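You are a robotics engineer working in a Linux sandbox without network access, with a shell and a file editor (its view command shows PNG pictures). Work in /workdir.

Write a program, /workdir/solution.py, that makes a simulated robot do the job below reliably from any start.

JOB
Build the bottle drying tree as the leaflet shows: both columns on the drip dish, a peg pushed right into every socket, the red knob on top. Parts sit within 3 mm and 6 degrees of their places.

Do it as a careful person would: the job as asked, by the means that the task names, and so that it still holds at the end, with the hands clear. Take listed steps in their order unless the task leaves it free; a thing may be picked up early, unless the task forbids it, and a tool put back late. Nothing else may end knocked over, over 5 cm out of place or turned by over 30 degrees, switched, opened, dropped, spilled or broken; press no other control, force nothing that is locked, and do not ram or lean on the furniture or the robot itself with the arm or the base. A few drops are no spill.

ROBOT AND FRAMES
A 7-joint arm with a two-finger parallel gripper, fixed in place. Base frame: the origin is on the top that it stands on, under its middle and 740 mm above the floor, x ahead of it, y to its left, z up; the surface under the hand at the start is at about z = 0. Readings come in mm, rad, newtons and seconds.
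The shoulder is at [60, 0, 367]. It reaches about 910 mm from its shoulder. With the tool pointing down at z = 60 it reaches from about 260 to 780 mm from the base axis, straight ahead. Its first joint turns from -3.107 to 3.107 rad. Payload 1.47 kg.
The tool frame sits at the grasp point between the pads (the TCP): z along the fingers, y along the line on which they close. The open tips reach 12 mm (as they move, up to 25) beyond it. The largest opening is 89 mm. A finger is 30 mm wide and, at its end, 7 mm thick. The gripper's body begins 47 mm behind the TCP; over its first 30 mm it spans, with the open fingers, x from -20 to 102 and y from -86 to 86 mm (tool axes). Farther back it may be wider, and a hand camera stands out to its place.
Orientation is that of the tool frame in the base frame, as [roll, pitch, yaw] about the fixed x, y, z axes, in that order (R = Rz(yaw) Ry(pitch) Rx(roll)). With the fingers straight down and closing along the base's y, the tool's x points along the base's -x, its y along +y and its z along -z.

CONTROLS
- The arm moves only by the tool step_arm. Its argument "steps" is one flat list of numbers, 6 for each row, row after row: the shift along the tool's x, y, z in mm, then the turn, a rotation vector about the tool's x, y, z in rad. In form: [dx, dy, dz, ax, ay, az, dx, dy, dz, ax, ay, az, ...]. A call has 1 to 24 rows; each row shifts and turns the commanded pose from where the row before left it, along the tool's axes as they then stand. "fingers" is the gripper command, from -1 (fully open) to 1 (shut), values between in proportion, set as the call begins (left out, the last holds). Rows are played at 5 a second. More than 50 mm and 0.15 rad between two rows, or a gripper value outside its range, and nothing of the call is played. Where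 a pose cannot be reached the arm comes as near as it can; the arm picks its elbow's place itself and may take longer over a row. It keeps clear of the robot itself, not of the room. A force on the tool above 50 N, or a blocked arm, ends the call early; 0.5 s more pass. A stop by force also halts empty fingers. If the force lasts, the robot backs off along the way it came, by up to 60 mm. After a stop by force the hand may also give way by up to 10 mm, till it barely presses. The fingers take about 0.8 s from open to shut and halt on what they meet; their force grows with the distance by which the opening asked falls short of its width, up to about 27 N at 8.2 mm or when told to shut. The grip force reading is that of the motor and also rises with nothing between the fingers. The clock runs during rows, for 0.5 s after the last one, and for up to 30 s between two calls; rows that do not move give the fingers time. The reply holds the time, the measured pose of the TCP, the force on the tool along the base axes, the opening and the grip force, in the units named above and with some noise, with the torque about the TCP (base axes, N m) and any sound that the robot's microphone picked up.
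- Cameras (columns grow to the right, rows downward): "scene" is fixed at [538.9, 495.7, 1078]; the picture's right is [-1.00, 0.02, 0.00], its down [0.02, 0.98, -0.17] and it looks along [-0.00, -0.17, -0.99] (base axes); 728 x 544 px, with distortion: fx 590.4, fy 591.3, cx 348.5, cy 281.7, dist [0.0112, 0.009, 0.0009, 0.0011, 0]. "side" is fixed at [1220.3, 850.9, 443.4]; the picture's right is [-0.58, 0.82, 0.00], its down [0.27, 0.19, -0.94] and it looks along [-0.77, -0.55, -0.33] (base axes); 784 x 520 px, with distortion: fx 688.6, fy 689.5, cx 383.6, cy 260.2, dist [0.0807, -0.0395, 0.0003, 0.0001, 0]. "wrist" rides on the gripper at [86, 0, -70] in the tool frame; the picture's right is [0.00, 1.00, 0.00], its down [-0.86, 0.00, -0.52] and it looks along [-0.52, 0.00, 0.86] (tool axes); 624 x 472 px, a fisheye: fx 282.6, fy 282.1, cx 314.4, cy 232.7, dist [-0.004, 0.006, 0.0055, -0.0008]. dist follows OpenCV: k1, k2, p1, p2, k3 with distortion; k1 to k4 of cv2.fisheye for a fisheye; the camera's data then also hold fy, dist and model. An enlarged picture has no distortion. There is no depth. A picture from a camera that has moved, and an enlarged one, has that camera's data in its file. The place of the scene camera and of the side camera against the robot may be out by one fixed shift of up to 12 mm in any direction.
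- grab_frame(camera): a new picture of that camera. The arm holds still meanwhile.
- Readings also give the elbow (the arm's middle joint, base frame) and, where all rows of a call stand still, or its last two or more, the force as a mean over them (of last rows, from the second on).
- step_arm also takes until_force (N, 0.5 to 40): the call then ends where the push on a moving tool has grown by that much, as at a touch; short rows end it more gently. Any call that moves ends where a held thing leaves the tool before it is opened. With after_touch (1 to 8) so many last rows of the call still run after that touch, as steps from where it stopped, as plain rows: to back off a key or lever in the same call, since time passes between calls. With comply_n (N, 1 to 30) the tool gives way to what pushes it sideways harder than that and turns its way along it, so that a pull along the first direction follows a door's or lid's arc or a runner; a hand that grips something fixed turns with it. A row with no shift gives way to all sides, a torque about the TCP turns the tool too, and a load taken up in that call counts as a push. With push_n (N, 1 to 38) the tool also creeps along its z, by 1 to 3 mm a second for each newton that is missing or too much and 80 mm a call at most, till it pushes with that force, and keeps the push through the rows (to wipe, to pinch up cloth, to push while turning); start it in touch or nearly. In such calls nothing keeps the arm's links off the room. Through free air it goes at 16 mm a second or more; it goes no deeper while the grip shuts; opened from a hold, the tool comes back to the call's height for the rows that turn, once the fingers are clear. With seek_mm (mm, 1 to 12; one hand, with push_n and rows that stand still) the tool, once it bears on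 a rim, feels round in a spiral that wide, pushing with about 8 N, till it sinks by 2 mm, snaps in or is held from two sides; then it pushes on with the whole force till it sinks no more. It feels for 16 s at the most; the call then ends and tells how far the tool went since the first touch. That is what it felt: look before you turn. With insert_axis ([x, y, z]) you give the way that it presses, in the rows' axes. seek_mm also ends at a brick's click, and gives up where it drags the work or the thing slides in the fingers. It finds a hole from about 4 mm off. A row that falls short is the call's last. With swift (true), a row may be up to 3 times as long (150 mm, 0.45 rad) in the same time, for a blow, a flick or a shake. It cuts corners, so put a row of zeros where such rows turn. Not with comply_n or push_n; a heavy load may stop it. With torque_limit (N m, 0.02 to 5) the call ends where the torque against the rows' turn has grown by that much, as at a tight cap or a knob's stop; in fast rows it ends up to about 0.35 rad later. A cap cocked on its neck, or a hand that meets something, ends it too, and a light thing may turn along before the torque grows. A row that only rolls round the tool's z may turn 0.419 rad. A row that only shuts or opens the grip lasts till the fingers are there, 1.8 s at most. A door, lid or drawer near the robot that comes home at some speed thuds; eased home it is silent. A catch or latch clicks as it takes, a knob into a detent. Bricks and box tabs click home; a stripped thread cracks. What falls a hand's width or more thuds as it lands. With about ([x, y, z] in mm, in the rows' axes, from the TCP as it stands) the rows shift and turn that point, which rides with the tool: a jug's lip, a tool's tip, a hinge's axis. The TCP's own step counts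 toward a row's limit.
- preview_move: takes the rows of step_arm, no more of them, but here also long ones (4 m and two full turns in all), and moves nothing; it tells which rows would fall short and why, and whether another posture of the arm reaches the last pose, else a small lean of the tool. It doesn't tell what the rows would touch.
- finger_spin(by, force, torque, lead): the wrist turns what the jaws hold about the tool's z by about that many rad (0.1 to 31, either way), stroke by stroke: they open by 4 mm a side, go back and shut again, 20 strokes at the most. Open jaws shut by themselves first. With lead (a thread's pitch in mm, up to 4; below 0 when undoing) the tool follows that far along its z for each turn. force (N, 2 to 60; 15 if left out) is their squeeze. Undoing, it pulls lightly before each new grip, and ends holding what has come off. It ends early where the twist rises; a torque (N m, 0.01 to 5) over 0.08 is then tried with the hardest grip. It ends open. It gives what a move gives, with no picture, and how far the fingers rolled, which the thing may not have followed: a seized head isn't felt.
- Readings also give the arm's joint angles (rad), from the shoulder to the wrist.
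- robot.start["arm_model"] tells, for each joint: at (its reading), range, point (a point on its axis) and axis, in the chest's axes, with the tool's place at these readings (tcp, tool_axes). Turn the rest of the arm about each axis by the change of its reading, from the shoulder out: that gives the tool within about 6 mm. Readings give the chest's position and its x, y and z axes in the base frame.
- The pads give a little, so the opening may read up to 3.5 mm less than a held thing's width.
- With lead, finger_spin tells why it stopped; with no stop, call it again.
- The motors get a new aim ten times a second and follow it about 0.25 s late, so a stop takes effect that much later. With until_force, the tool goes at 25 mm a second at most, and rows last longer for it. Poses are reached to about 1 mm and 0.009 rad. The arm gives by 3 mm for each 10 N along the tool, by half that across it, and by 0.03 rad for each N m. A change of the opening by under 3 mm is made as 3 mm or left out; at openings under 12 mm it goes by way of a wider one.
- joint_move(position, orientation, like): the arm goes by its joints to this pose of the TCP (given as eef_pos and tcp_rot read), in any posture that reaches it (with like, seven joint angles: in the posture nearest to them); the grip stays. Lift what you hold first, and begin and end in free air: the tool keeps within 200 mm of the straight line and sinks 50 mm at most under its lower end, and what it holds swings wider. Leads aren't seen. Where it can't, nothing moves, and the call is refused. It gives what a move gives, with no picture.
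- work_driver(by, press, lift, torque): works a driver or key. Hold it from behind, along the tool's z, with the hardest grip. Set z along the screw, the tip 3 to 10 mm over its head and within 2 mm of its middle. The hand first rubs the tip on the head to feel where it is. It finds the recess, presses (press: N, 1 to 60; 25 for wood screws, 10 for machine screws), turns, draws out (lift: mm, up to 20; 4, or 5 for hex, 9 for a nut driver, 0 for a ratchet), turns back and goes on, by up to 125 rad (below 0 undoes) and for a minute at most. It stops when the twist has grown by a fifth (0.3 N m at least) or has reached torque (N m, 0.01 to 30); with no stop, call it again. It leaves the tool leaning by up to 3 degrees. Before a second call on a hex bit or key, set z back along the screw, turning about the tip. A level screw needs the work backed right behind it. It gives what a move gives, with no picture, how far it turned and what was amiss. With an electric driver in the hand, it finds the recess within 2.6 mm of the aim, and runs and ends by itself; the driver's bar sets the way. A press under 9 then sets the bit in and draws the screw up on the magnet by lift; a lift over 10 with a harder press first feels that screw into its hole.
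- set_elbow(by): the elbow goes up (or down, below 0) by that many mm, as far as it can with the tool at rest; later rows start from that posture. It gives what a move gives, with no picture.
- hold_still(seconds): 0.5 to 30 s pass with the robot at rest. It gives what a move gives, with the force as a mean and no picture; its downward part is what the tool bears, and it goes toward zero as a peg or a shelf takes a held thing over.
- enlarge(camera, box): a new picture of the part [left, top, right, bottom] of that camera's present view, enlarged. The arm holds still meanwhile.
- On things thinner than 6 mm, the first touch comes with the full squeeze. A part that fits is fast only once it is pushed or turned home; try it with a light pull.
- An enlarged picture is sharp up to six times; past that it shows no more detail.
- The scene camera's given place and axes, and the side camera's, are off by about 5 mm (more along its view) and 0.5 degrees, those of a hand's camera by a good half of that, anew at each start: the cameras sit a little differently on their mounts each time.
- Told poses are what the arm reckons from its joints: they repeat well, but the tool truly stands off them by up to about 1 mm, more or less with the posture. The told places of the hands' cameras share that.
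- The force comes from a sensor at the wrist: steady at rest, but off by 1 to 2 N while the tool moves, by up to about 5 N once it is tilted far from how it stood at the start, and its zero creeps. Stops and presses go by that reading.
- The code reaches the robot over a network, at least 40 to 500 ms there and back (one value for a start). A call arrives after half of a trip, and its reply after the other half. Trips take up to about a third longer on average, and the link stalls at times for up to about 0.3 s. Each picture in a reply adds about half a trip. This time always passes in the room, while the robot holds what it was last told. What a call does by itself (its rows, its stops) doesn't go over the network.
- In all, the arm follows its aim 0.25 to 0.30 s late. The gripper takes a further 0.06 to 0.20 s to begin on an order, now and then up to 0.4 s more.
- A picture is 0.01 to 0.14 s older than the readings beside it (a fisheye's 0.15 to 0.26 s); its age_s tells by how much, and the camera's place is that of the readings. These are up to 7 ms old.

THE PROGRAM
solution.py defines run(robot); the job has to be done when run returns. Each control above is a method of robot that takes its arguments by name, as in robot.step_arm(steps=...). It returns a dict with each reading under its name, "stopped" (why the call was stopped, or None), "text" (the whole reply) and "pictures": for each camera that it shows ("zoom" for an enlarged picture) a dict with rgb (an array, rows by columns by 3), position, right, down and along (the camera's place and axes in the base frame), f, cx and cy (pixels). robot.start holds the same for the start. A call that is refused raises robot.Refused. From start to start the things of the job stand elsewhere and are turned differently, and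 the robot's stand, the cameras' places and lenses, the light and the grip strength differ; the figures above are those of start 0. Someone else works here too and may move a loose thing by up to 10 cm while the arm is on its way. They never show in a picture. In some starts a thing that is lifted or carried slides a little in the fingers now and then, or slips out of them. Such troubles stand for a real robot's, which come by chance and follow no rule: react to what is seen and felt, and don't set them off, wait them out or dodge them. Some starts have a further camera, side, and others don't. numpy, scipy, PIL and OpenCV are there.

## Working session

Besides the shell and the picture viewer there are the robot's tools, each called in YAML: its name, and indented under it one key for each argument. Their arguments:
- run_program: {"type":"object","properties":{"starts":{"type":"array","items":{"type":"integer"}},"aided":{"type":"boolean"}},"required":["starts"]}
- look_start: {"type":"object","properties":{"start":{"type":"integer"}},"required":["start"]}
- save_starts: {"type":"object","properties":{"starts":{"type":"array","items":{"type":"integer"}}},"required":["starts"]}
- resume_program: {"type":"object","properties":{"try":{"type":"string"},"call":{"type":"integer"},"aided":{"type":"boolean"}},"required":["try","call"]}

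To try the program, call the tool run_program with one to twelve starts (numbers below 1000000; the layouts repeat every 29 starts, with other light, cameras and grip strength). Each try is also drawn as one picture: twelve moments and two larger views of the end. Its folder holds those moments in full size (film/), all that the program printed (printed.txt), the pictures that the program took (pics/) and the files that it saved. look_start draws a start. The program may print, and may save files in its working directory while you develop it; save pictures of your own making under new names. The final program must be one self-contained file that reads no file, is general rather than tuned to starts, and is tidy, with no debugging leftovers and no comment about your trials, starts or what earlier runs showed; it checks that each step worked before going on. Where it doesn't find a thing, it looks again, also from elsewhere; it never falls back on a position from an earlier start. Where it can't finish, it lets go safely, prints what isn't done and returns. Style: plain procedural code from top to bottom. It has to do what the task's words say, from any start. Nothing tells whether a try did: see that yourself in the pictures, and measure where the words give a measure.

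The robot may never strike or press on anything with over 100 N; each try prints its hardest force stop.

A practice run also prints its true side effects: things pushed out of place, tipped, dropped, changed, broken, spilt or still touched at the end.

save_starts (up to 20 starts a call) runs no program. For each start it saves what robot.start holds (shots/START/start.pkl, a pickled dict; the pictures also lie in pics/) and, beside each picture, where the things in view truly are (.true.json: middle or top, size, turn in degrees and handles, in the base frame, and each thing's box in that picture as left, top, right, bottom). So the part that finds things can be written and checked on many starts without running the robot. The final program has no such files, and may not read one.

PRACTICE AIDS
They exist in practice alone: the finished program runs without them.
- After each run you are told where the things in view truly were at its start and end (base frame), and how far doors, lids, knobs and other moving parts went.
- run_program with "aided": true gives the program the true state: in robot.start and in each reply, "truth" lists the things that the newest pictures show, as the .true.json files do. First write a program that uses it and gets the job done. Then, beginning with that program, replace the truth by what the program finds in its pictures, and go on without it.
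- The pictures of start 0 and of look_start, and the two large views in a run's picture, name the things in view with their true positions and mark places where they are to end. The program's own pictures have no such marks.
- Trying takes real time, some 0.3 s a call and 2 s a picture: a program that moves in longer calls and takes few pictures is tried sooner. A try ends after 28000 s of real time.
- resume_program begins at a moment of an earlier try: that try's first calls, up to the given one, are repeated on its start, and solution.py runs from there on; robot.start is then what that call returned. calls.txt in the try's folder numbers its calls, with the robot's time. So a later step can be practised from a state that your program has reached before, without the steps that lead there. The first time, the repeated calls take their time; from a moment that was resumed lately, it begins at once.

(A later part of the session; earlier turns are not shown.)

```bash
cd /workdir; cat src/10_head.py src/20_arm.py
```

```text
"""Builds the bottle drying tree: a column, four pegs, the second column, four pegs, the knob.

The scene camera finds the parts and the wrist camera measures them, by fitting their edges. Each grip is
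chosen so that the arm reaches both the part and its place with room for the hand.
Lengths are in mm and angles in rad; a pose is a 4 x 4 matrix in the base frame.
"""
import math

import cv2
import numpy as np
from scipy.ndimage import gaussian_filter1d, maximum_filter1d
from scipy.spatial.transform import Rotation

X, Y, Z = np.eye(3)
DEG = math.pi / 180
S = {}  # the robot, its newest readings and all that is known about the things


class Trouble(Exception):
    """A step did not work."""


# ---------------------------------------------------------------- poses

def shift(x, y=None, z=None):
    T = np.eye(4)
    T[:3, 3] = x if y is None else (x, y, z)
    return T


def turn(vector):
    T = np.eye(4)
    T[:3, :3] = Rotation.from_rotvec(vector).as_matrix()
    return T


def turn_about(point, vector):
    return shift(point) @ turn(vector) @ shift(-point)


def apply(T, points):
    return np.asarray(points, float) @ np.swapaxes(T[..., :3, :3], -1, -2) + (
        T[:3, 3] if T.ndim == 2 else T[..., None, :3, 3])


def inverse(T):
    return np.linalg.inv(T)


def norm(v):
    return np.linalg.norm(v, axis=-1)


def rotation_between(A, B):
    return Rotation.from_matrix(A[:3, :3].T @ B[:3, :3]).as_rotvec()


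def tool_pose(position, heading, lean=0.0):
    """The tool pointing down, then leaning towards the heading, with its camera on the upper side."""
    return shift(position) @ turn(Z * heading) @ turn(-Y * lean) @ np.diag([1.0, -1, -1, 1])


# ---------------------------------------------------------------- shapes

def solid(profile, sides, T=np.eye(4), marks=(), spacing=2.0):
    """A convex body turned from a profile of (radius, height), with points along its edges.

    Each edge point holds its place, its direction and the normals of the two faces that meet there.
    Marks are further circles on the upper face."""
    a = (np.arange(sides) + 0.5) * 2 * math.pi / sides
    b = a + math.pi / sides
    wide = math.sqrt(2) if sides == 4 else 1.002
    rings = [np.c_[wide * r * np.cos(a), wide * r * np.sin(a), np.full(sides, z)] for r, z in [*profile, *marks]]
    rings, circles = rings[:len(profile)], rings[len(profile):]
    faces = [np.tile(-Z, (sides, 1))]
    for (r0, z0), (r1, z1) in zip(profile, profile[1:]):
        f = np.c_[(z1 - z0) * np.cos(b), (z1 - z0) * np.sin(b), np.full(sides, r0 - r1)]
        faces.append(f / norm(f)[:, None])
    faces.append(np.tile(Z, (sides, 1)))
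    lines = [(v, np.roll(v, -1, 0), faces[i], faces[i + 1]) for i, v in enumerate(rings)]
    lines += [(v, w, f, np.roll(f, 1, 0)) for v, w, f in zip(rings, rings[1:], faces[1:])]
    lines += [(v, np.roll(v, -1, 0), faces[-1], faces[-1] / 2) for v in circles]
    edges = []
    for v, w, left, right in lines:
        length = norm(w[0] - v[0])
        count = max(1, int(length / spacing))
        edges += [np.stack([v + (i + 0.5) / count * (w - v), (w - v) / length, left, right], 1) for i in range(count)]
    edges = np.concatenate(edges) @ T[:3, :3].T
    edges[:, 0] += T[:3, 3]
    normals = np.vstack([-Z, Z, *faces[1:-1]]) @ T[:3, :3].T
    corners = apply(T, np.vstack(rings))
    return dict(edges=edges, normals=normals, limits=(normals @ corners.T).max(1), corners=corners)


def slab(low, high):
    """A box that only hides things from a camera."""
    return dict(normals=np.vstack([np.eye(3), -np.eye(3)]), limits=np.r_[high, -np.array(low)])


def box(low, high):
    """An obstacle: its pose, its half sizes, and None for a box or the mean radius of a rod or ring."""
    return shift(np.add(low, high) / 2), np.subtract(high, low) / 2, None


def rod(radius, z0, z1, T=np.eye(4), inner=None):
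    inner = -radius if inner is None else inner
    return T @ shift(0, 0, (z0 + z1) / 2), np.array([radius - inner, z1 - z0]) / 2, (radius + inner) / 2


def placed(obstacles, T):
    return [(T @ pose, half, radius) for pose, half, radius in obstacles]


def room(points, obstacles):
    """The distance from each point to the nearest obstacle, negative inside."""
    least = np.full(points.shape[:-1], 500.0)
    for pose, half, radius in obstacles:
        p = (points - pose[:3, 3]) @ pose[:3, :3]
        if radius is not None:
            p = np.stack([np.hypot(p[..., 0], p[..., 1]) - radius, p[..., 2]], -1)
        d = np.abs(p) - half
        least = np.minimum(least, norm(np.maximum(d, 0)) + np.minimum(d.max(-1), 0))
    return least


# ---------------------------------------------------------------- the kit

BOARD_TOP, DISH_FLOOR, HUB_TOP, RIM_TOP, RIM_RADIUS = 12.0, 23.0, 52.0, 39.3, 107.3
COLUMN_HEIGHT, SPIGOT_HEIGHT, SOCKET_DEPTH, PEG_LENGTH = 90.0, 26.0, 23.8, 100.0
YAW_PLAY = 2.2 * DEG  # how far a part turns either way on a spigot
SPIGOT = [(8, 0), (8, 21), (5, SPIGOT_HEIGHT)]
COLUMN_TOP = shift(0, 0, COLUMN_HEIGHT) @ turn(Z * 45 * DEG)
SOCKETS = [turn(Z * k * 90 * DEG) @ shift(40.2, 0, 48.8) @ turn(Y * 38.2 * DEG) for k in range(4)]
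RACK_HOLES = [shift(x, y, BOARD_TOP) for x in (-165, 165) for y in (80.5, 34.5, -11.5, -57.5)]
RACKS = [((x - 13, -80, 0), (x + 13, 103, 34)) for x in (-165, 165)]

# The leaflet's steps: the kind of part, the earlier step that carries it (None: the dish) and its place on that.
PEG_SEATS = [T @ shift(0, 0, -SOCKET_DEPTH) for T in SOCKETS]
STEPS = [('column', None, shift(0, 0, HUB_TOP)), *[('peg', 0, T) for T in PEG_SEATS],
         ('column', 0, COLUMN_TOP), *[('peg', 5, T) for T in PEG_SEATS], ('knob', 5, COLUMN_TOP)]

# The board's frame lies on the table under the dish, with y pointing away from the leaflet.
DISH = dict(
    colour='green', middle=Z * 50, radius=125,
    solids=[solid(SPIGOT, 4, shift(0, 0, HUB_TOP), spacing=1.0),
            solid([(110.5, RIM_TOP - 0.3), (110.5, RIM_TOP)], 120, marks=[(104.1, RIM_TOP)], spacing=9)])
BOARD_BODY = [box((-345, -225, -5), (345, 115, BOARD_TOP)), rod(105, 0, DISH_FLOOR), rod(111, 0, 40, inner=98),
              rod(27, 0, HUB_TOP), rod(11, HUB_TOP, HUB_TOP + SPIGOT_HEIGHT), *[box(*rack) for rack in RACKS]]
LEAFLET_SIDE = [box((-360, -900, 0), (360, -330, 290))] + placed(
    [box((-360, -150, 0), (360, 0, 310))], shift(0, -245, 0) @ turn(X * 20 * DEG))
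ROBOT_BODY = [box((-150, -240, 0), (138, 240, 102)), rod(68, 0, 420, shift(60, 0, 0))]
TABLE = [box((-2000, -2000, -200), (2000, 2000, 0))]

# Leans of the tool on a lying peg, each with the depth at which the fingertips' corners stay just off the ground.
LEANS_ON_A_ROD = [(lean, (4.2 - 15 * abs(math.cos(lean * DEG))) / math.sin(lean * DEG))
                  for lean in (47, 62, 75, 90, 105, 118, 133)]

# For each kind of part: its looks, its bulk, the turns that leave it as it is, how it may lie (tilt, roll),
# and how it may be held, as a rule and in a tight spot (a frame on it, its width there, fingertips beyond that
# frame, headings and leans of the tool in degrees, reluctance).
PARTS = dict(
    column=dict(
        colour='green', middle=Z * 55, radius=72, entry=SPIGOT_HEIGHT,
        solids=[solid([(18, 0), (18, COLUMN_HEIGHT)], 48), solid(SPIGOT, 4, COLUMN_TOP)] + [
            solid([(9.73, -26), (9.73, 0)], 32, T, marks=[(6.1, -1.5)]) for T in SOCKETS],
        body=[rod(18, 0, COLUMN_HEIGHT)] + placed([box((-8, -8, 0), (8, 8, SPIGOT_HEIGHT))], COLUMN_TOP) + [
            rod(9.8, -30, 0, T) for T in SOCKETS],
        balls=np.array([[0, 0, z, 20] for z in (12, 34, 56, 78)] + [[0, 0, 107, 11]] + [
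            [*apply(T, Z * z), 11] for T in SOCKETS for z in (-6, -20)]),
        turns=[turn(Z * k * 90 * DEG) for k in range(4)],
        rests=[(0, 0), (67 * DEG, 45 * DEG), (113 * DEG, 45 * DEG)],
        holds=[(shift(Z * 104.7), 16, 13, [45], [0], 0.0),
               (shift(Z * 111.5), 16, 13, [45], range(-90, 91, 10), 0.6),
               (shift(Z * 76), 36, 13, range(0, 90, 15), range(-130, 131, 10), 0.3),
               (shift(Z * 72), 36, 7, [45], range(-130, 131, 5), 0.6),
               (shift(Z * 82), 36, 7, range(0, 90, 10), range(40, 91, 10), 1.0),
               (shift(Z * 7), 36, 10, range(0, 90, 15), range(-170, 181, 10), 2.0),
               (SOCKETS[0] @ shift(Z * -5), 19.5, 7, range(0, 360, 15), range(0, 91, 15), 4.0)],
        rare_holds=[(shift(Z * 106), 16, 5, [45], range(-130, 131, 10), 2.0),
                    (shift(Z * 45), 36, 4, [45], range(-170, 181, 10), 2.0),
                    (shift(Z * 3), 36, 4, range(0, 90, 15), range(-170, 181, 10), 2.5)]),
    peg=dict(
        colour=None, middle=Z * 50, radius=62, entry=SOCKET_DEPTH,
        solids=[solid([(4, 0), (6, 2), (6, 98), (4, PEG_LENGTH)], 32, spacing=2.5)],
        body=[rod(6, 0, PEG_LENGTH)],
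        balls=np.array([[0, 0, z, 7] for z in range(5, 100, 10)], float),
        turns=[turn(Z * k * 15 * DEG) for k in range(24)],
        rests=[(0, 0), (90 * DEG, 0)],
        holds=[(shift(Z * 82), 12, 13, [0], (-15, 0, 15, 27, 38), 0.0),
               (shift(Z * 82), 12, 13, [0], (50, 62, 75), 0.8),
               *[(shift(Z * 80), 12, beyond, [0], (lean, -lean), 1.5) for lean, beyond in LEANS_ON_A_ROD[1:4]]],
        rare_holds=[(shift(Z * z), 12, beyond, [0], (lean, -lean), 2.5) for z in (52, 66, 80, 95)
                    for lean, beyond in LEANS_ON_A_ROD if z < 90 or lean >= 90]),
    knob=dict(
        colour='red', middle=Z * 28, radius=45, entry=SPIGOT_HEIGHT,
        solids=[solid([(17.9, 0), (17.9, 31.8), (6.8, 39.4)], 48),
                solid([(6.8, 39.4), (15.9, 45.8), (15.9, 55.4), (14.4, 58.2), (12.4, 59.6), (7, 61.9)], 40)],
        body=[rod(18, 0, 32), rod(16, 32, 62)],
        balls=np.array([[0, 0, 10, 20], [0, 0, 26, 20], [0, 0, 48, 17]], float),
        turns=[turn(Z * k * 15 * DEG) for k in range(24)],
        rests=[(0, 0), (90 * DEG, 0)],
        holds=[(shift(Z * 24), 36, 13, [0], range(-120, 121, 10), 0.0),
               (shift(Z * 20), 36, 6, [0], range(-120, 121, 10), 0.5)],
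        rare_holds=[(shift(Z * 10), 36, 4, [0], range(-170, 181, 10), 2.0),
                    (shift(Z * 51), 32, 5, [0], range(-120, 121, 10), 2.0),
                    (shift(Z * 31) @ turn(X * 90 * DEG), 62, 5, [0, 180], [0], 4.0)]))


# ---------------------------------------------------------------- the arm's geometry

SHOULDER = np.array([60.0, 0, 367])
LINKS = np.array([SHOULDER, [0, 0, 0], [0, 0, 293], [52.5, 0, 0], [-77.5, 0, 342.5], [0, 0, 0], [-76, 0, 97]])
FLANGE_TO_TCP = 149.8
JOINT_LOW = np.array([-2.9, -1.9, -1, 0.3, -2.5, -1.5, -2.85])
JOINT_HIGH = np.array([2.9, 1.95, 1, 3.08, 2.5, 2.9, 2.85])


def forward(q):
    """Tool poses and the places of the seven joints, for rows of joint angles."""
    R, p, joints = np.eye(3), np.zeros((len(q), 3)), []
    for i, link in enumerate(LINKS):
        p = p + R @ link
        joints.append(p)
        R = R @ Rotation.from_rotvec(q[:, i, None] * (Y if i % 2 else Z)).as_matrix()
    T = np.tile(np.eye(4), (len(q), 1, 1))
    T[:, :3, :3], T[:, :3, 3] = R * [-1, -1, 1], p + FLANGE_TO_TCP * R[..., 2]
    return T, np.stack(joints, 1)


def posture_for_roll(T, roll):
    """Joint angles with the elbow up for given angles of the last joint, and how far they miss the pose."""
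    z = T[..., :3, 2]
    out = np.cos(roll)[..., None] * T[..., :3, 0] - np.sin(roll)[..., None] * T[..., :3, 1]
    wrist = T[..., :3, 3] - (97 + FLANGE_TO_TCP) * z - 76 * out - SHOULDER
    upper, lower = math.hypot(52.5, 293), math.hypot(77.5, 342.5)
    span, radius = norm(wrist), norm(wrist[..., :2])
    q1, slope = np.arctan2(wrist[..., 1], wrist[..., 0]), np.arctan2(radius, wrist[..., 2])
    at_shoulder = np.arccos(np.clip((upper ** 2 + span ** 2 - lower ** 2) / (2 * upper * span), -1, 1))
    at_wrist = np.arccos(np.clip((lower ** 2 + span ** 2 - upper ** 2) / (2 * lower * span), -1, 1))
    q2 = slope - at_shoulder - math.atan2(52.5, 293)
    bend = slope + at_wrist + math.atan2(77.5, 342.5)
    forearm = np.stack([np.sin(bend) * np.cos(q1), np.sin(bend) * np.sin(q1), np.cos(bend)], -1)
    side = np.stack([-np.sin(q1), np.cos(q1), 0 * q1], -1)
    hinge = np.cross(out, z)
    q5 = np.arctan2(-(hinge * np.cross(side, forearm)).sum(-1), (hinge * side).sum(-1))
    q6 = np.arctan2((z * np.cross(hinge, forearm)).sum(-1), (z * forearm).sum(-1))
    q = np.stack([q1, q2, 0 * q1, bend - q2, q5, q6, roll + 0 * q1], -1)
    return q, (forearm * hinge).sum(-1), span, radius


def postures(T, near=None):
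    """The best joint angles for each of the poses T, and their awkwardness (infinite if out of reach)."""
    rolls = np.linspace(JOINT_LOW[6], JOINT_HIGH[6], 58)
    step = rolls[1] - rolls[0]
    miss = posture_for_roll(T[:, None], rolls[None])[1]
    i, j = np.nonzero(miss[:, :-1] * miss[:, 1:] <= 0)
    change = miss[i, j] - miss[i, j + 1] + 1e-12
    q, _, span, radius = posture_for_roll(T[i], rolls[j] + step * miss[i, j] / change)
    cost = (0.12 * q[:, 4] ** 2 + 0.02 * q[:, 6] ** 2 + 2 * np.maximum(np.abs(q[:, 6]) - 2.3, 0) ** 2
            + (np.maximum(span - 610, 0) / 35) ** 2 + (np.maximum(200 - span, 0) / 60) ** 2
            + (np.maximum(180 - radius, 0) / 70) ** 2 + 8 * np.maximum(0.3 - np.abs(change) / step, 0) ** 2)
    cost[(q < JOINT_LOW - 1e-6).any(1) | (q > JOINT_HIGH + 1e-6).any(1) | (span > 647) | (radius < 100)] = np.inf
    rank = cost if near is None else cost + 10 * norm(q - np.broadcast_to(near, (len(T), 7))[i])
    order = np.argsort(-rank)
    best, best_cost = np.zeros((len(T), 7)), np.full(len(T), np.inf)
    best[i[order]], best_cost[i[order]] = q[order], cost[order]
    return best, best_cost


def tip_reach(opening):
    return float(np.interp(opening, [0, 16, 36, 60, 89], [24.5, 25.4, 24.6, 21.2, 12.4]))


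def hand_balls(opening):
    """The hand as balls (x, y, z, radius) in the tool frame."""
    y, tip = opening / 2, tip_reach(opening)
    half = [[x, y + 3.5, tip - z, 3.5] for x in (-12, 0, 12) for z in (3.3, 13, 25, 38)]
    half += [[0, y + 8, tip - 18, 7.5], [0, y + 8, tip - 32, 7.5], [0, y + 14, tip - 46, 14], [0, y + 30, tip - 60, 10],
             [0, y + 36, tip - 72, 10], [15, 43, -51, 8], [-15, 43, -51, 8], [0, 28, -67, 24], [0, 22, -100, 32],
             [0, 12, -135, 40], [0, 50, -152, 14]]
    middle = [[0, 0, -67, 24], [15, 0, -51, 8], [-15, 0, -51, 8], [-45, 0, -98, 19], [-45, 0, -118, 19],
              [90, 0, -74, 21], [62, 0, -98, 9]] + [[0, 0, z, 42] for z in (-170, -205, -240, -265)]
    return np.vstack([half, np.array(half) * [1, -1, 1, 1], middle])


def hand_slabs(opening):
    """The parts of the hand that its camera sees."""
    y, tip = opening / 2, tip_reach(opening)
    slabs = [slab((-24, -52, -140), (26, 52, -41))]
    for x, y0, y1, z0, z1 in ((16.5, y + 0.3, y + 8, tip - 50, tip + 1), (11, y + 5, y + 16, tip - 50, tip - 9),
                              (17, y + 1, y + 28, tip - 75, tip - 34), (9, y + 10, y + 48, tip - 85, tip - 46)):
        slabs += [slab((-x, y0, z0), (x, y1, z1)), slab((-x, -y1, z0), (x, -y0, z1))]
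    return slabs


def arm_balls(q, opening):
    """Centres and radii of balls that cover the hand, the wrist and the forearm, for rows of joint angles."""
    T, joints = forward(q)
    hand = hand_balls(opening)
    forearm = [joints[:, 4] + share * (joints[:, 3] - joints[:, 4]) for share in (0, 0.2, 0.4)]
    return np.concatenate([apply(T, hand[:, :3]), np.stack(forearm, 1)], 1), np.r_[hand[:, 3], 68, 62, 58]


def hidden_by_arm(q, eye, points):
    """Which points the arm hides, or nearly hides, from a fixed camera."""
    centres, radii = arm_balls(q[None], 89)
    joints = forward(q[None])[1][0]
    links = np.vstack([np.linspace(joints[1], joints[3], 6), np.linspace(joints[3], joints[4], 7)])
    centres, radii = np.vstack([centres[0], links]) - eye, np.r_[radii, np.full(len(links), 85)]
    rays = (points - eye) / norm(points - eye)[:, None]
    return (norm(np.cross(rays[:, None], centres)) < radii + 10).any(1)
```

```bash
cd /workdir; cat src/30_vision.py
```

```text
# ---------------------------------------------------------------- cameras

def camera(picture, name):
    """A picture with its camera's pose, corrected by what has been learnt about that camera."""
    told = shift(picture['position'])
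    told[:3, :3] = Rotation.from_matrix(np.c_[picture['right'], picture['down'], picture['along']]).as_matrix()
    view = dict(picture, name=name, told=told, pose=told @ S['correction'][name])
    view['smooth'] = cv2.GaussianBlur(picture['rgb'].astype(np.float32), (0, 0), 0.8)
    view['blockers'] = [(S['tool'], hand_slabs(S['opening']))] if name == 'wrist' else []
    return view


def project(view, points):
    p = apply(inverse(view['pose']), points)
    model, k = view.get('model'), view.get('dist')
    if model == 'fisheye':
        r = norm(p[..., :2]) + 1e-9
        a = np.arctan2(r, p[..., 2])
        xy = p[..., :2] * (a * (1 + k[0] * a ** 2 + k[1] * a ** 4 + k[2] * a ** 6 + k[3] * a ** 8) / r)[..., None]
    else:
        xy = p[..., :2] / np.maximum(p[..., 2:], 1)
        if model:
            r2 = np.minimum((xy ** 2).sum(-1, keepdims=True), 2)
            xy = xy * (1 + k[0] * r2 + k[1] * r2 ** 2)
    return xy * [view['f'], view.get('fy', view['f'])] + [view['cx'], view['cy']]


def in_picture(view, uv, border=0):
    height, width = view['rgb'].shape[:2]
    return (uv >= border).all(-1) & (uv < [width - border, height - border]).all(-1)


def at_height(view, uv, z):
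    """The point at height z that a pixel of an enlarged picture shows."""
    ray = view['pose'][:3, :3] @ [(uv[0] - view['cx']) / view['f'], (uv[1] - view['cy']) / view['f'], 1]
    eye = view['pose'][:3, 3]
    return eye + ray * (z - eye[2]) / ray[2]


def from_above(view, image, z, low, high, cell):
    """An image redrawn on the level plane at height z, and the place that each of its pixels shows."""
    x, y = np.meshgrid(np.arange(low[0], high[0], cell), np.arange(low[1], high[1], cell))
    places = np.dstack([x, y, np.full(x.shape, z)])
    return cv2.remap(image, project(view, places).astype(np.float32), None, cv2.INTER_LINEAR), places


def tint(view, colour):
    """How surely each pixel has the colour of the green or the red parts, from 0 to 1."""
    if colour not in view:
        r, g, b = cv2.split(view['smooth'])
        if colour == 'green':
            view[colour] = np.clip(np.minimum((g - r) / (g + r + 12), (g - b) / (g + b + 12) + 0.05) / 0.12, 0, 1)
        else:
            view[colour] = np.clip(((r - g) / (r + g + 12) - 0.36) / 0.16, 0, 1)
    return view[colour]


def shades(colours):
    """Brightness and two colour differences, on a scale on which edges count alike in light and in shade."""
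    return np.log(colours + 14) @ np.float32([[1 / 3, -2, 0], [1 / 3, 2, 1.5], [1 / 3, 0, -1.5]])


# ---------------------------------------------------------------- fitting a part's edges to a picture

def behind(convex, eye, points):
    """Which points lie within or behind a convex body."""
    along = (points - eye) @ convex['normals'].T
    free = convex['limits'] - 0.15 - convex['normals'] @ eye
    share = free / np.where(along == 0, 1e-9, along)
    return np.where(along < 0, share, 0).max(1) < np.minimum(np.where(along >= 0, share, 1).min(1), 1)


def visible_edges(view, part, T, blockers):
    """A part's edge points in sight: places, pixels, outward directions in the picture, and which are outline."""
    eye = view['pose'][:3, 3]
    own_eye = apply(inverse(T), eye)
    found = []
    for body in part['solids']:
        edges = body['edges']
        ray = own_eye - edges[:, 0]
        slant = (edges[:, 1:] @ (ray / norm(ray)[:, None])[..., None])[..., 0]
        facing = slant[:, 1:]
        outline = facing[:, 0] * facing[:, 1] < 0
        keep = outline | ((facing.min(1) > 0.1) & ((edges[:, 2] * edges[:, 3]).sum(1) < 0.8))
        keep &= np.abs(slant[:, 0]) < 0.97
        edges, outline = edges[keep], outline[keep]
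        keep = np.ones(len(edges), bool)
        for other in part['solids']:
            if other is not body:
                keep &= ~behind(other, own_eye, edges[:, 0])
                outline &= ~behind(other, own_eye, 2 * edges[:, 0] - own_eye)
        found.append((edges[keep], outline[keep]))
    edges, outline = (np.concatenate(column) for column in zip(*found))
    points = apply(T, edges[:, 0])
    uv = project(view, points)
    keep = in_picture(view, uv, 4)
    for pose, bodies in view['blockers'] + list(blockers):
        back = inverse(pose)
        for body in bodies:
            keep[keep] = ~behind(body, apply(back, eye), apply(back, points[keep]))
    edges, points, uv = edges[keep], points[keep], uv[keep]
    run = project(view, points + 0.1 * edges[:, 1] @ T[:3, :3].T) - uv
    across = np.c_[run[:, 1], -run[:, 0]] / (norm(run)[:, None] + 1e-9)
    outward = project(view, points + 0.1 * (edges[:, 2] + edges[:, 3]) @ T[:3, :3].T) - uv
    return points, uv, across * np.where((across * outward).sum(1) < 0, -1, 1)[:, None], outline[keep]


def edge_evidence(view, part, edges, span):
    """For each edge point: its pixels of sideways motion for each mm, how much the picture looks like
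    that edge at each pixel from -span to span across it, and the exact offsets of those pixels' edges."""
    points, uv, across, outline = edges
    steps = np.arange(-span - 2, span + 3)
    lines = uv[:, None] + steps[:, None] * across[:, None]
    sideways = (across[:, ::-1] * [-1, 1])[:, None]

    def sample(image):
        return sum(cv2.remap(image, (lines + side * sideways).astype(np.float32), None, cv2.INTER_LINEAR,
                             borderMode=cv2.BORDER_REPLICATE) for side in (-2, 0, 2)) / 3

    colours = sample(view['smooth'])
    slope, jump = (norm(values[:, 2:] - values[:, :-2]) for values in (colours, shades(colours)))
    jump = np.maximum(jump - np.median(jump, axis=1, keepdims=True), 0)
    strength = (jump ** 2 / (jump ** 2 + 0.08 ** 2) + jump / (jump + 0.5))[:, 1:-1] / 2
    if part['colour']:
        colour = maximum_filter1d(sample(tint(view, part['colour'])), 3, axis=1)
        inside, outside = colour[:, :-4], colour[:, 4:]
        strength *= np.where(outline[:, None], 0.3 + 0.45 * inside + 0.45 * np.maximum(inside - outside, 0),
                             0.25 + 0.6 * np.maximum(inside, outside))
    left, middle, right = slope[:, :-2], slope[:, 1:-1], slope[:, 2:]
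    strength *= (middle >= left) & (middle > right)
    exact = steps[2:-2] + np.clip((left - right) / np.minimum(2 * (left + right - 2 * middle), -1e-6), -0.5, 0.5)
    local = apply(inverse(view['pose']), points)
    motion = np.c_[across, -(across * local[:, :2]).sum(1) / local[:, 2]] * (view['f'] / local[:, 2:])
    return motion @ view['pose'][:3, :3].T, strength, exact


def nearest_edges(strength, exact):
    """The offset of the likeliest edge on each line, and the weight that it deserves."""
    span = strength.shape[1] // 2
    best = (strength * np.exp(-(exact / span) ** 2)).argmax(1)
    rows = np.arange(len(best))
    offset = exact[rows, best]
    return offset, strength[rows, best] / (1 + (3 * offset / span) ** 2) ** 2


def fit(view, part, T, doubt, blockers=(), frame=None):
    """The pose near T at which a part's edges meet those of the picture, and the share of them that do.

    doubt is the spread of T: three shifts and three turns, along and about the axes of frame."""
    frame = shift(apply(T, part['middle'])) if frame is None else frame
    doubt, axes, random = np.array(doubt, float), frame[:3, :3], np.random.default_rng(0)

    def pose(x):
        return frame @ shift(x[:3] * doubt[:3]) @ turn(x[3:] * doubt[3:]) @ inverse(frame) @ T

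    def evidence(x, edges, span):
        motion, strength, exact = edge_evidence(view, part, edges, span)
        arm = edges[0] - apply(frame, x[:3] * doubt[:3])
        return np.c_[motion @ axes, np.cross(arm, motion) @ axes] * doubt, strength, exact

    def search(x, edges, scale):
        span = int(np.clip(3 * norm(evidence(x, edges, 2)[0]).mean() * scale, 8, 90))
        J, strength, _ = evidence(x, edges, span)
        strength[:, [0, -1]] = 0
        rows, mean, root = np.arange(len(J)), np.zeros(6), np.eye(6) * scale
        for blur in np.geomspace(max(span / 9, 1.5), 1.0, 7):
            field = np.minimum(gaussian_filter1d(strength, blur, axis=1) * blur * 2.5, 0.9)
            tries = mean + random.standard_normal((1200, 6)) @ root.T
            columns = np.clip(np.rint(tries @ J.T).astype(int) + span, 0, 2 * span)
            score = field[rows, columns].mean(1) - 0.004 * ((x + tries) ** 2).sum(1)
            best = tries[np.argsort(-score)[:40]]
            mean, root = best[:10].mean(0), np.linalg.cholesky(1.3 * np.cov(best.T) + 1e-9 * np.eye(6))
        return x + mean, 0.0

    def refine(x, edges, span):
        J, strength, exact = evidence(x, edges, span)
        offset, weight = nearest_edges(strength, exact)
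        weighted = J.T * weight / 2
        return (x + np.linalg.solve(weighted @ J + np.eye(6), weighted @ offset - x),
                float(np.mean((np.abs(offset) < 1.5) & (weight > 0.04))))

    x, share = np.zeros(6), 0.0
    for stage, size in [(search, 1.0), (search, 0.35)] + [(refine, span) for span in (7, 5, 4, 3, 3)]:
        edges = visible_edges(view, part, pose(x), blockers)
        if len(edges[0]) < 12:
            return T, 0.0
        x, share = stage(x, edges, size)
    return pose(x), share


def calibrate(views, board):
    """The wrist camera's correction and the board's pose that best explain several pictures of the dish."""
    doubt = np.array([3, 3, 3, 0.005, 0.005, 0.005, 50, 50, 0.3, 0.001, 0.001, 0.2])
    x = np.zeros(12)
    points = []
    for view, seen in views:
        places, uv, across, _ = edges = visible_edges(view, DISH, seen, ())
        motion, strength, exact = edge_evidence(view, DISH, edges, 3)
        offset, weight = nearest_edges(strength, exact)
        points.append((apply(inverse(seen), places), uv + offset[:, None] * across, across,
                       weight * norm(motion) ** -2 * 100 / weight.sum()))

    def poses(x):
        return shift(x[:3]) @ turn(x[3:6]), shift(-Z * board[2, 3]) @ board @ shift(x[6:9]) @ turn(x[9:])

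    def errors(x):
        correction, T = poses(x)
        return np.concatenate([
            ((project(dict(view, pose=view['told'] @ correction), apply(T, own)) - uv) * across).sum(1) * weight ** 0.5
            for (view, _), (own, uv, across, weight) in zip(views, points)] + [x / doubt])

    for _ in range(4):
        e = errors(x)
        J = np.stack([(errors(x + 1e-4 * step) - e) / 1e-4 for step in np.eye(12)], 1)
        x = x - np.linalg.lstsq(J, e, rcond=None)[0]
    return *poses(x), norm(errors(x)[:-12]) / math.sqrt(100 * len(views))


# ---------------------------------------------------------------- finding things

WORK_LOW, WORK_HIGH, CELL = (0, -400), (1050, 800), 2.0


def find_dish(view):
    """The middle of the dish's green rim on the table, or None."""
    green, places = from_above(view, tint(view, 'green'), RIM_TOP, WORK_LOW, WORK_HIGH, CELL)
    radius = np.hypot(*np.mgrid[-62:63, -62:63]) * CELL
    ring, within = np.abs(radius - RIM_RADIUS) < 4, np.abs(radius - RIM_RADIUS + 14) < 5
    votes = cv2.filter2D(green, -1, ring / ring.sum() - within / within.sum())
    return places.reshape(-1, 3)[votes.argmax()] * [1, 1, 0] if votes.max() > 0.13 else None


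def corners_of(part, T):
    return apply(T, np.vstack([body['corners'] for body in part['solids']]))


def silhouette(view, part, T, scale=1.0, grow=0):
    """The pixels that a part covers, in a picture shrunk by scale."""
    mask = np.zeros([int(n * scale) for n in view['rgb'].shape[:2]], np.uint8)
    for body in part['solids']:
        uv = np.clip((project(view, apply(T, body['corners'])) + 0.5) * scale - 0.5, -3000, 3000)
        cv2.fillConvexPoly(mask, cv2.convexHull(np.int32(uv * 16)), 1, shift=4)
    return cv2.dilate(mask, np.ones((2 * grow + 1, 2 * grow + 1), np.uint8)) if grow else mask


def loose_colour(view, colour, known):
    """The pixels of a colour that belong neither to the dish nor to the known things."""
    mask = (tint(view, colour) > 0.5).astype(np.uint8)
    pixels = view['f'] / norm(view['pose'][:3, 3] - S['board'][:3, 3])
    grow = int(2.5 * pixels) + 1
    mask[silhouette(view, dict(solids=DISH['solids'][:1]), S['board'], grow=grow) > 0] = 0
    a = np.linspace(0, 2 * math.pi, 60)
    rim = apply(S['board'], np.c_[RIM_RADIUS * np.cos(a), RIM_RADIUS * np.sin(a), np.full(len(a), RIM_TOP - 1)])
    cv2.polylines(mask, [np.int32(np.clip(project(view, rim), -9000, 9000))], True, 0, int(10 * pixels) + 2)
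    for thing in known:
        if PARTS[thing['kind']]['colour'] == colour:
            mask[silhouette(view, PARTS[thing['kind']], thing['pose'], grow=grow) > 0] = 0
    size = int(11 * pixels) | 1
    return cv2.morphologyEx(mask, cv2.MORPH_OPEN, cv2.getStructuringElement(cv2.MORPH_ELLIPSE, (size, size)))


def on_table(point):
    """Whether a place is on this side of the leaflet and off the robot's stand."""
    own = apply(inverse(S['board']), point)
    return -262 < own[1] < 450 and abs(own[0]) < 560 and not (point[0] < 125 and abs(point[1]) < 220)


def find_patches(view, kind, known):
    """The places of the patches that have the colour and about the size of a kind of part."""
    mask = loose_colour(view, PARTS[kind]['colour'], known)
    plan, places = from_above(view, mask, 40.0, WORK_LOW, WORK_HIGH, CELL)
    count, labels = cv2.connectedComponents(cv2.dilate(plan, np.ones((5, 5), np.uint8)))
    patches = [places[(labels == i) & (plan > 0)] for i in range(1, count)]
    least = 900 if kind == 'column' else 400
    return [p.mean(0) for p in sorted(patches, key=len, reverse=True)
            if least < len(p) * CELL ** 2 < 16 * least and on_table(p.mean(0))]


def ground(point):
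    """The height of the table, the board or the dish's floor under a point."""
    x, y, _ = apply(inverse(S['board']), point)
    level = DISH_FLOOR if math.hypot(x, y) < 105 else BOARD_TOP if abs(x) < 345 and -225 < y < 115 else 0.0
    return S['board'][2, 3] + level


def resting(part, point, heading, tilt, roll):
    """The pose of a part that lies in a given way with its middle over a point."""
    T = turn(Z * heading) @ turn(Y * tilt) @ turn(Z * roll)
    lowest = min((body['corners'] @ T[2, :3]).min() for body in part['solids'])
    middle = apply(T, part['middle'])
    return shift(point[0] - middle[0], point[1] - middle[1], ground(point) - lowest) @ T


def grounded(view, part, T):
    """A measured pose, moved along the line of sight to touch the ground if it nearly does."""
    gap = min(corner[2] - ground(corner) for corner in corners_of(part, T)[::3])
    ray = apply(T, part['middle']) - view['pose'][:3, 3]
    near = abs(gap) < min(2 + norm(ray) / 100, 9)
    return shift(-ray * gap / ray[2]) @ T if near and ray[2] < -0.5 * norm(ray) else T


def match_outline(view, part, mask, ways):
    """Poses of a part whose outline covers a patch, best first, from ways to lie (heading, tilt, roll)."""
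    scale = 0.2
    patch = cv2.resize(mask * 255, [int(n * scale) for n in mask.shape[::-1]], interpolation=cv2.INTER_AREA) > 127
    centre = np.argwhere(patch).mean(0)[::-1]
    rough = dict(solids=[dict(corners=b['corners'][::4 if len(b['corners']) > 40 else 1]) for b in part['solids']])
    point = at_height(view, centre / scale, 40)
    matches = []
    for way in ways:
        T = resting(part, point, *way)
        for _ in range(2):
            drawn = np.argwhere(silhouette(view, rough, T, scale))
            if len(drawn):
                z = apply(T, part['middle'])[2]
                T = shift(at_height(view, centre / scale, z) - at_height(view, drawn.mean(0)[::-1] / scale, z)) @ T
        drawn = silhouette(view, rough, T, scale) > 0
        matches.append(((drawn & patch).sum() / (drawn | patch).sum(), T))
    return sorted(matches, key=lambda match: -match[0])


def recognise(view, kind, known):
    """The pose of the column or knob in the middle of an enlarged picture, or None."""
    part = PARTS[kind]
    mask = loose_colour(view, part['colour'], known)
    count, labels, stats, centres = cv2.connectedComponentsWithStats(cv2.dilate(mask, np.ones((15, 15), np.uint8)))
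    if count < 2:
        return None
    worth = stats[1:, 4] / (100 + norm(centres[1:] - np.array(mask.shape[::-1]) / 2)) ** 2
    mask = mask * (labels == 1 + worth.argmax())
    if mask.sum() < 500:
        return None
    rolls = (0,) if kind == 'knob' else range(0, 90, 18)
    usual = [(h * DEG, tilt, roll) for tilt, roll in part['rests'] for h in range(0, 360 if tilt else 90, 10)]
    unusual = [(h * DEG, t * DEG, r * DEG) for t in range(20, 181, 20) for h in range(0, 360, 18) for r in rolls]
    best, best_score = None, 0.0
    for ways, doubt in ((usual, [2, 2, 3, 0.03, 0.03, 0.06]), (unusual, [3, 3, 8, 0.12, 0.12, 0.12])):
        tried = []
        for overlap, T in match_outline(view, part, mask, ways):
            if overlap < 0.45 or len(tried) == (3 if ways is usual else 6):
                break
            if all(T[:3, 2] @ other[:3, 2] < math.cos(25 * DEG) for other in tried):
                tried.append(T)
                T, share = fit(view, part, T, doubt, blockers_of(known))
                if share > best_score:
                    best, best_score = T, share
        if best_score > 0.7:
            break
    return grounded(view, part, best) if best_score > 0.45 else None


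def paleness(view):
    """How white rather than brown each pixel is."""
    return np.log((view['smooth'][..., 2] + 8) / (view['smooth'][..., 0] + 8)) + 3


def looks_white(view, T):
    """Whether a picture is paler where it should show a peg than round about."""
    inside, near, far = (silhouette(view, PARTS['peg'], T, grow=grow) > 0 for grow in (0, 3, 14))
    pale = paleness(view)
    return inside.any() and (far & ~near).any() and np.median(pale[inside]) > np.median(pale[far & ~near]) + 0.015


def find_rods(view, known, z=22.0):
    """Places and headings of streaks that are whiter than both their sides and as wide as a peg, the clearest first."""
    taken = np.zeros(view['rgb'].shape[:2], np.float32)
    grow = int(2 * view['f'] / norm(view['pose'][:3, 3] - S['board'][:3, 3])) + 1
    for thing in known:
        taken += silhouette(view, PARTS[thing['kind']], thing['pose'], grow=grow)
    free = (taken == 0) * (1 - tint(view, 'green'))
    low, high, cell = S['board'][:2, 3] - 560, S['board'][:2, 3] + 560, 1.5
    weight, places = from_above(view, free, z, low, high, cell)
    plan = from_above(view, paleness(view) * free, z, low, high, cell)[0]
    best, heading = np.zeros(plan.shape, np.float32), np.zeros(plan.shape)
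    y, x = np.mgrid[-34:35, -34:35] * cell
    for a in np.arange(0, 180, 6) * DEG:
        along, across = x * math.cos(a) + y * math.sin(a), y * math.cos(a) - x * math.sin(a)
        means, shares = [], []
        for side, half in ((0, 3.5), (-10.5, 2.5), (10.5, 2.5)):
            strip = np.float32((np.abs(along) < 46) & (np.abs(across - side) < half))
            shares.append(cv2.filter2D(weight, -1, strip / strip.sum()))
            means.append(cv2.filter2D(plan, -1, strip / strip.sum()) / (shares[-1] + 1e-6))
        score = (means[0] - np.maximum(means[1], means[2])) * (np.min(shares, 0) > 0.4) * shares[0]
        heading[score > best], best = a, np.maximum(score, best)
    peaks = np.argwhere((best == cv2.dilate(best, np.ones((25, 25), np.uint8))) & (best > 0.025))
    rods = [(best[i, j], places[i, j], heading[i, j]) for i, j in peaks if on_table(places[i, j])]
    return [found[1:] for found in sorted(rods, key=lambda found: -found[0])]


def recognise_peg(view, known):
    """The pose of a fallen peg in an enlarged picture, or None."""
    part, eye = PARTS['peg'], view['pose'][:3, 3]
    best, best_share = None, 0.6
    for point, heading in find_rods(view, known)[:2]:
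        for slope in np.array([0, 12, -12, 25, -25, 45, -45]) * DEG:
            T = resting(part, point, heading, 90 * DEG - slope, 0)
            middle = apply(T, part['middle'])
            T = shift(eye + (point - eye) * (middle[2] - eye[2]) / (point[2] - eye[2]) - middle) @ T
            frame = T @ shift(part['middle'])
            T, share = fit(view, part, T, [5, 2.5, 7, 0.05, 0.1, 0.001], blockers_of(known), frame)
            if share > best_share + 0.02 and looks_white(view, T):
                best, best_share = T, share
    return best


def blockers_of(things):
    racks = [(S['board'], [slab(*rack) for rack in RACKS])]
    return racks + [(thing['pose'], PARTS[thing['kind']]['solids']) for thing in things]
```

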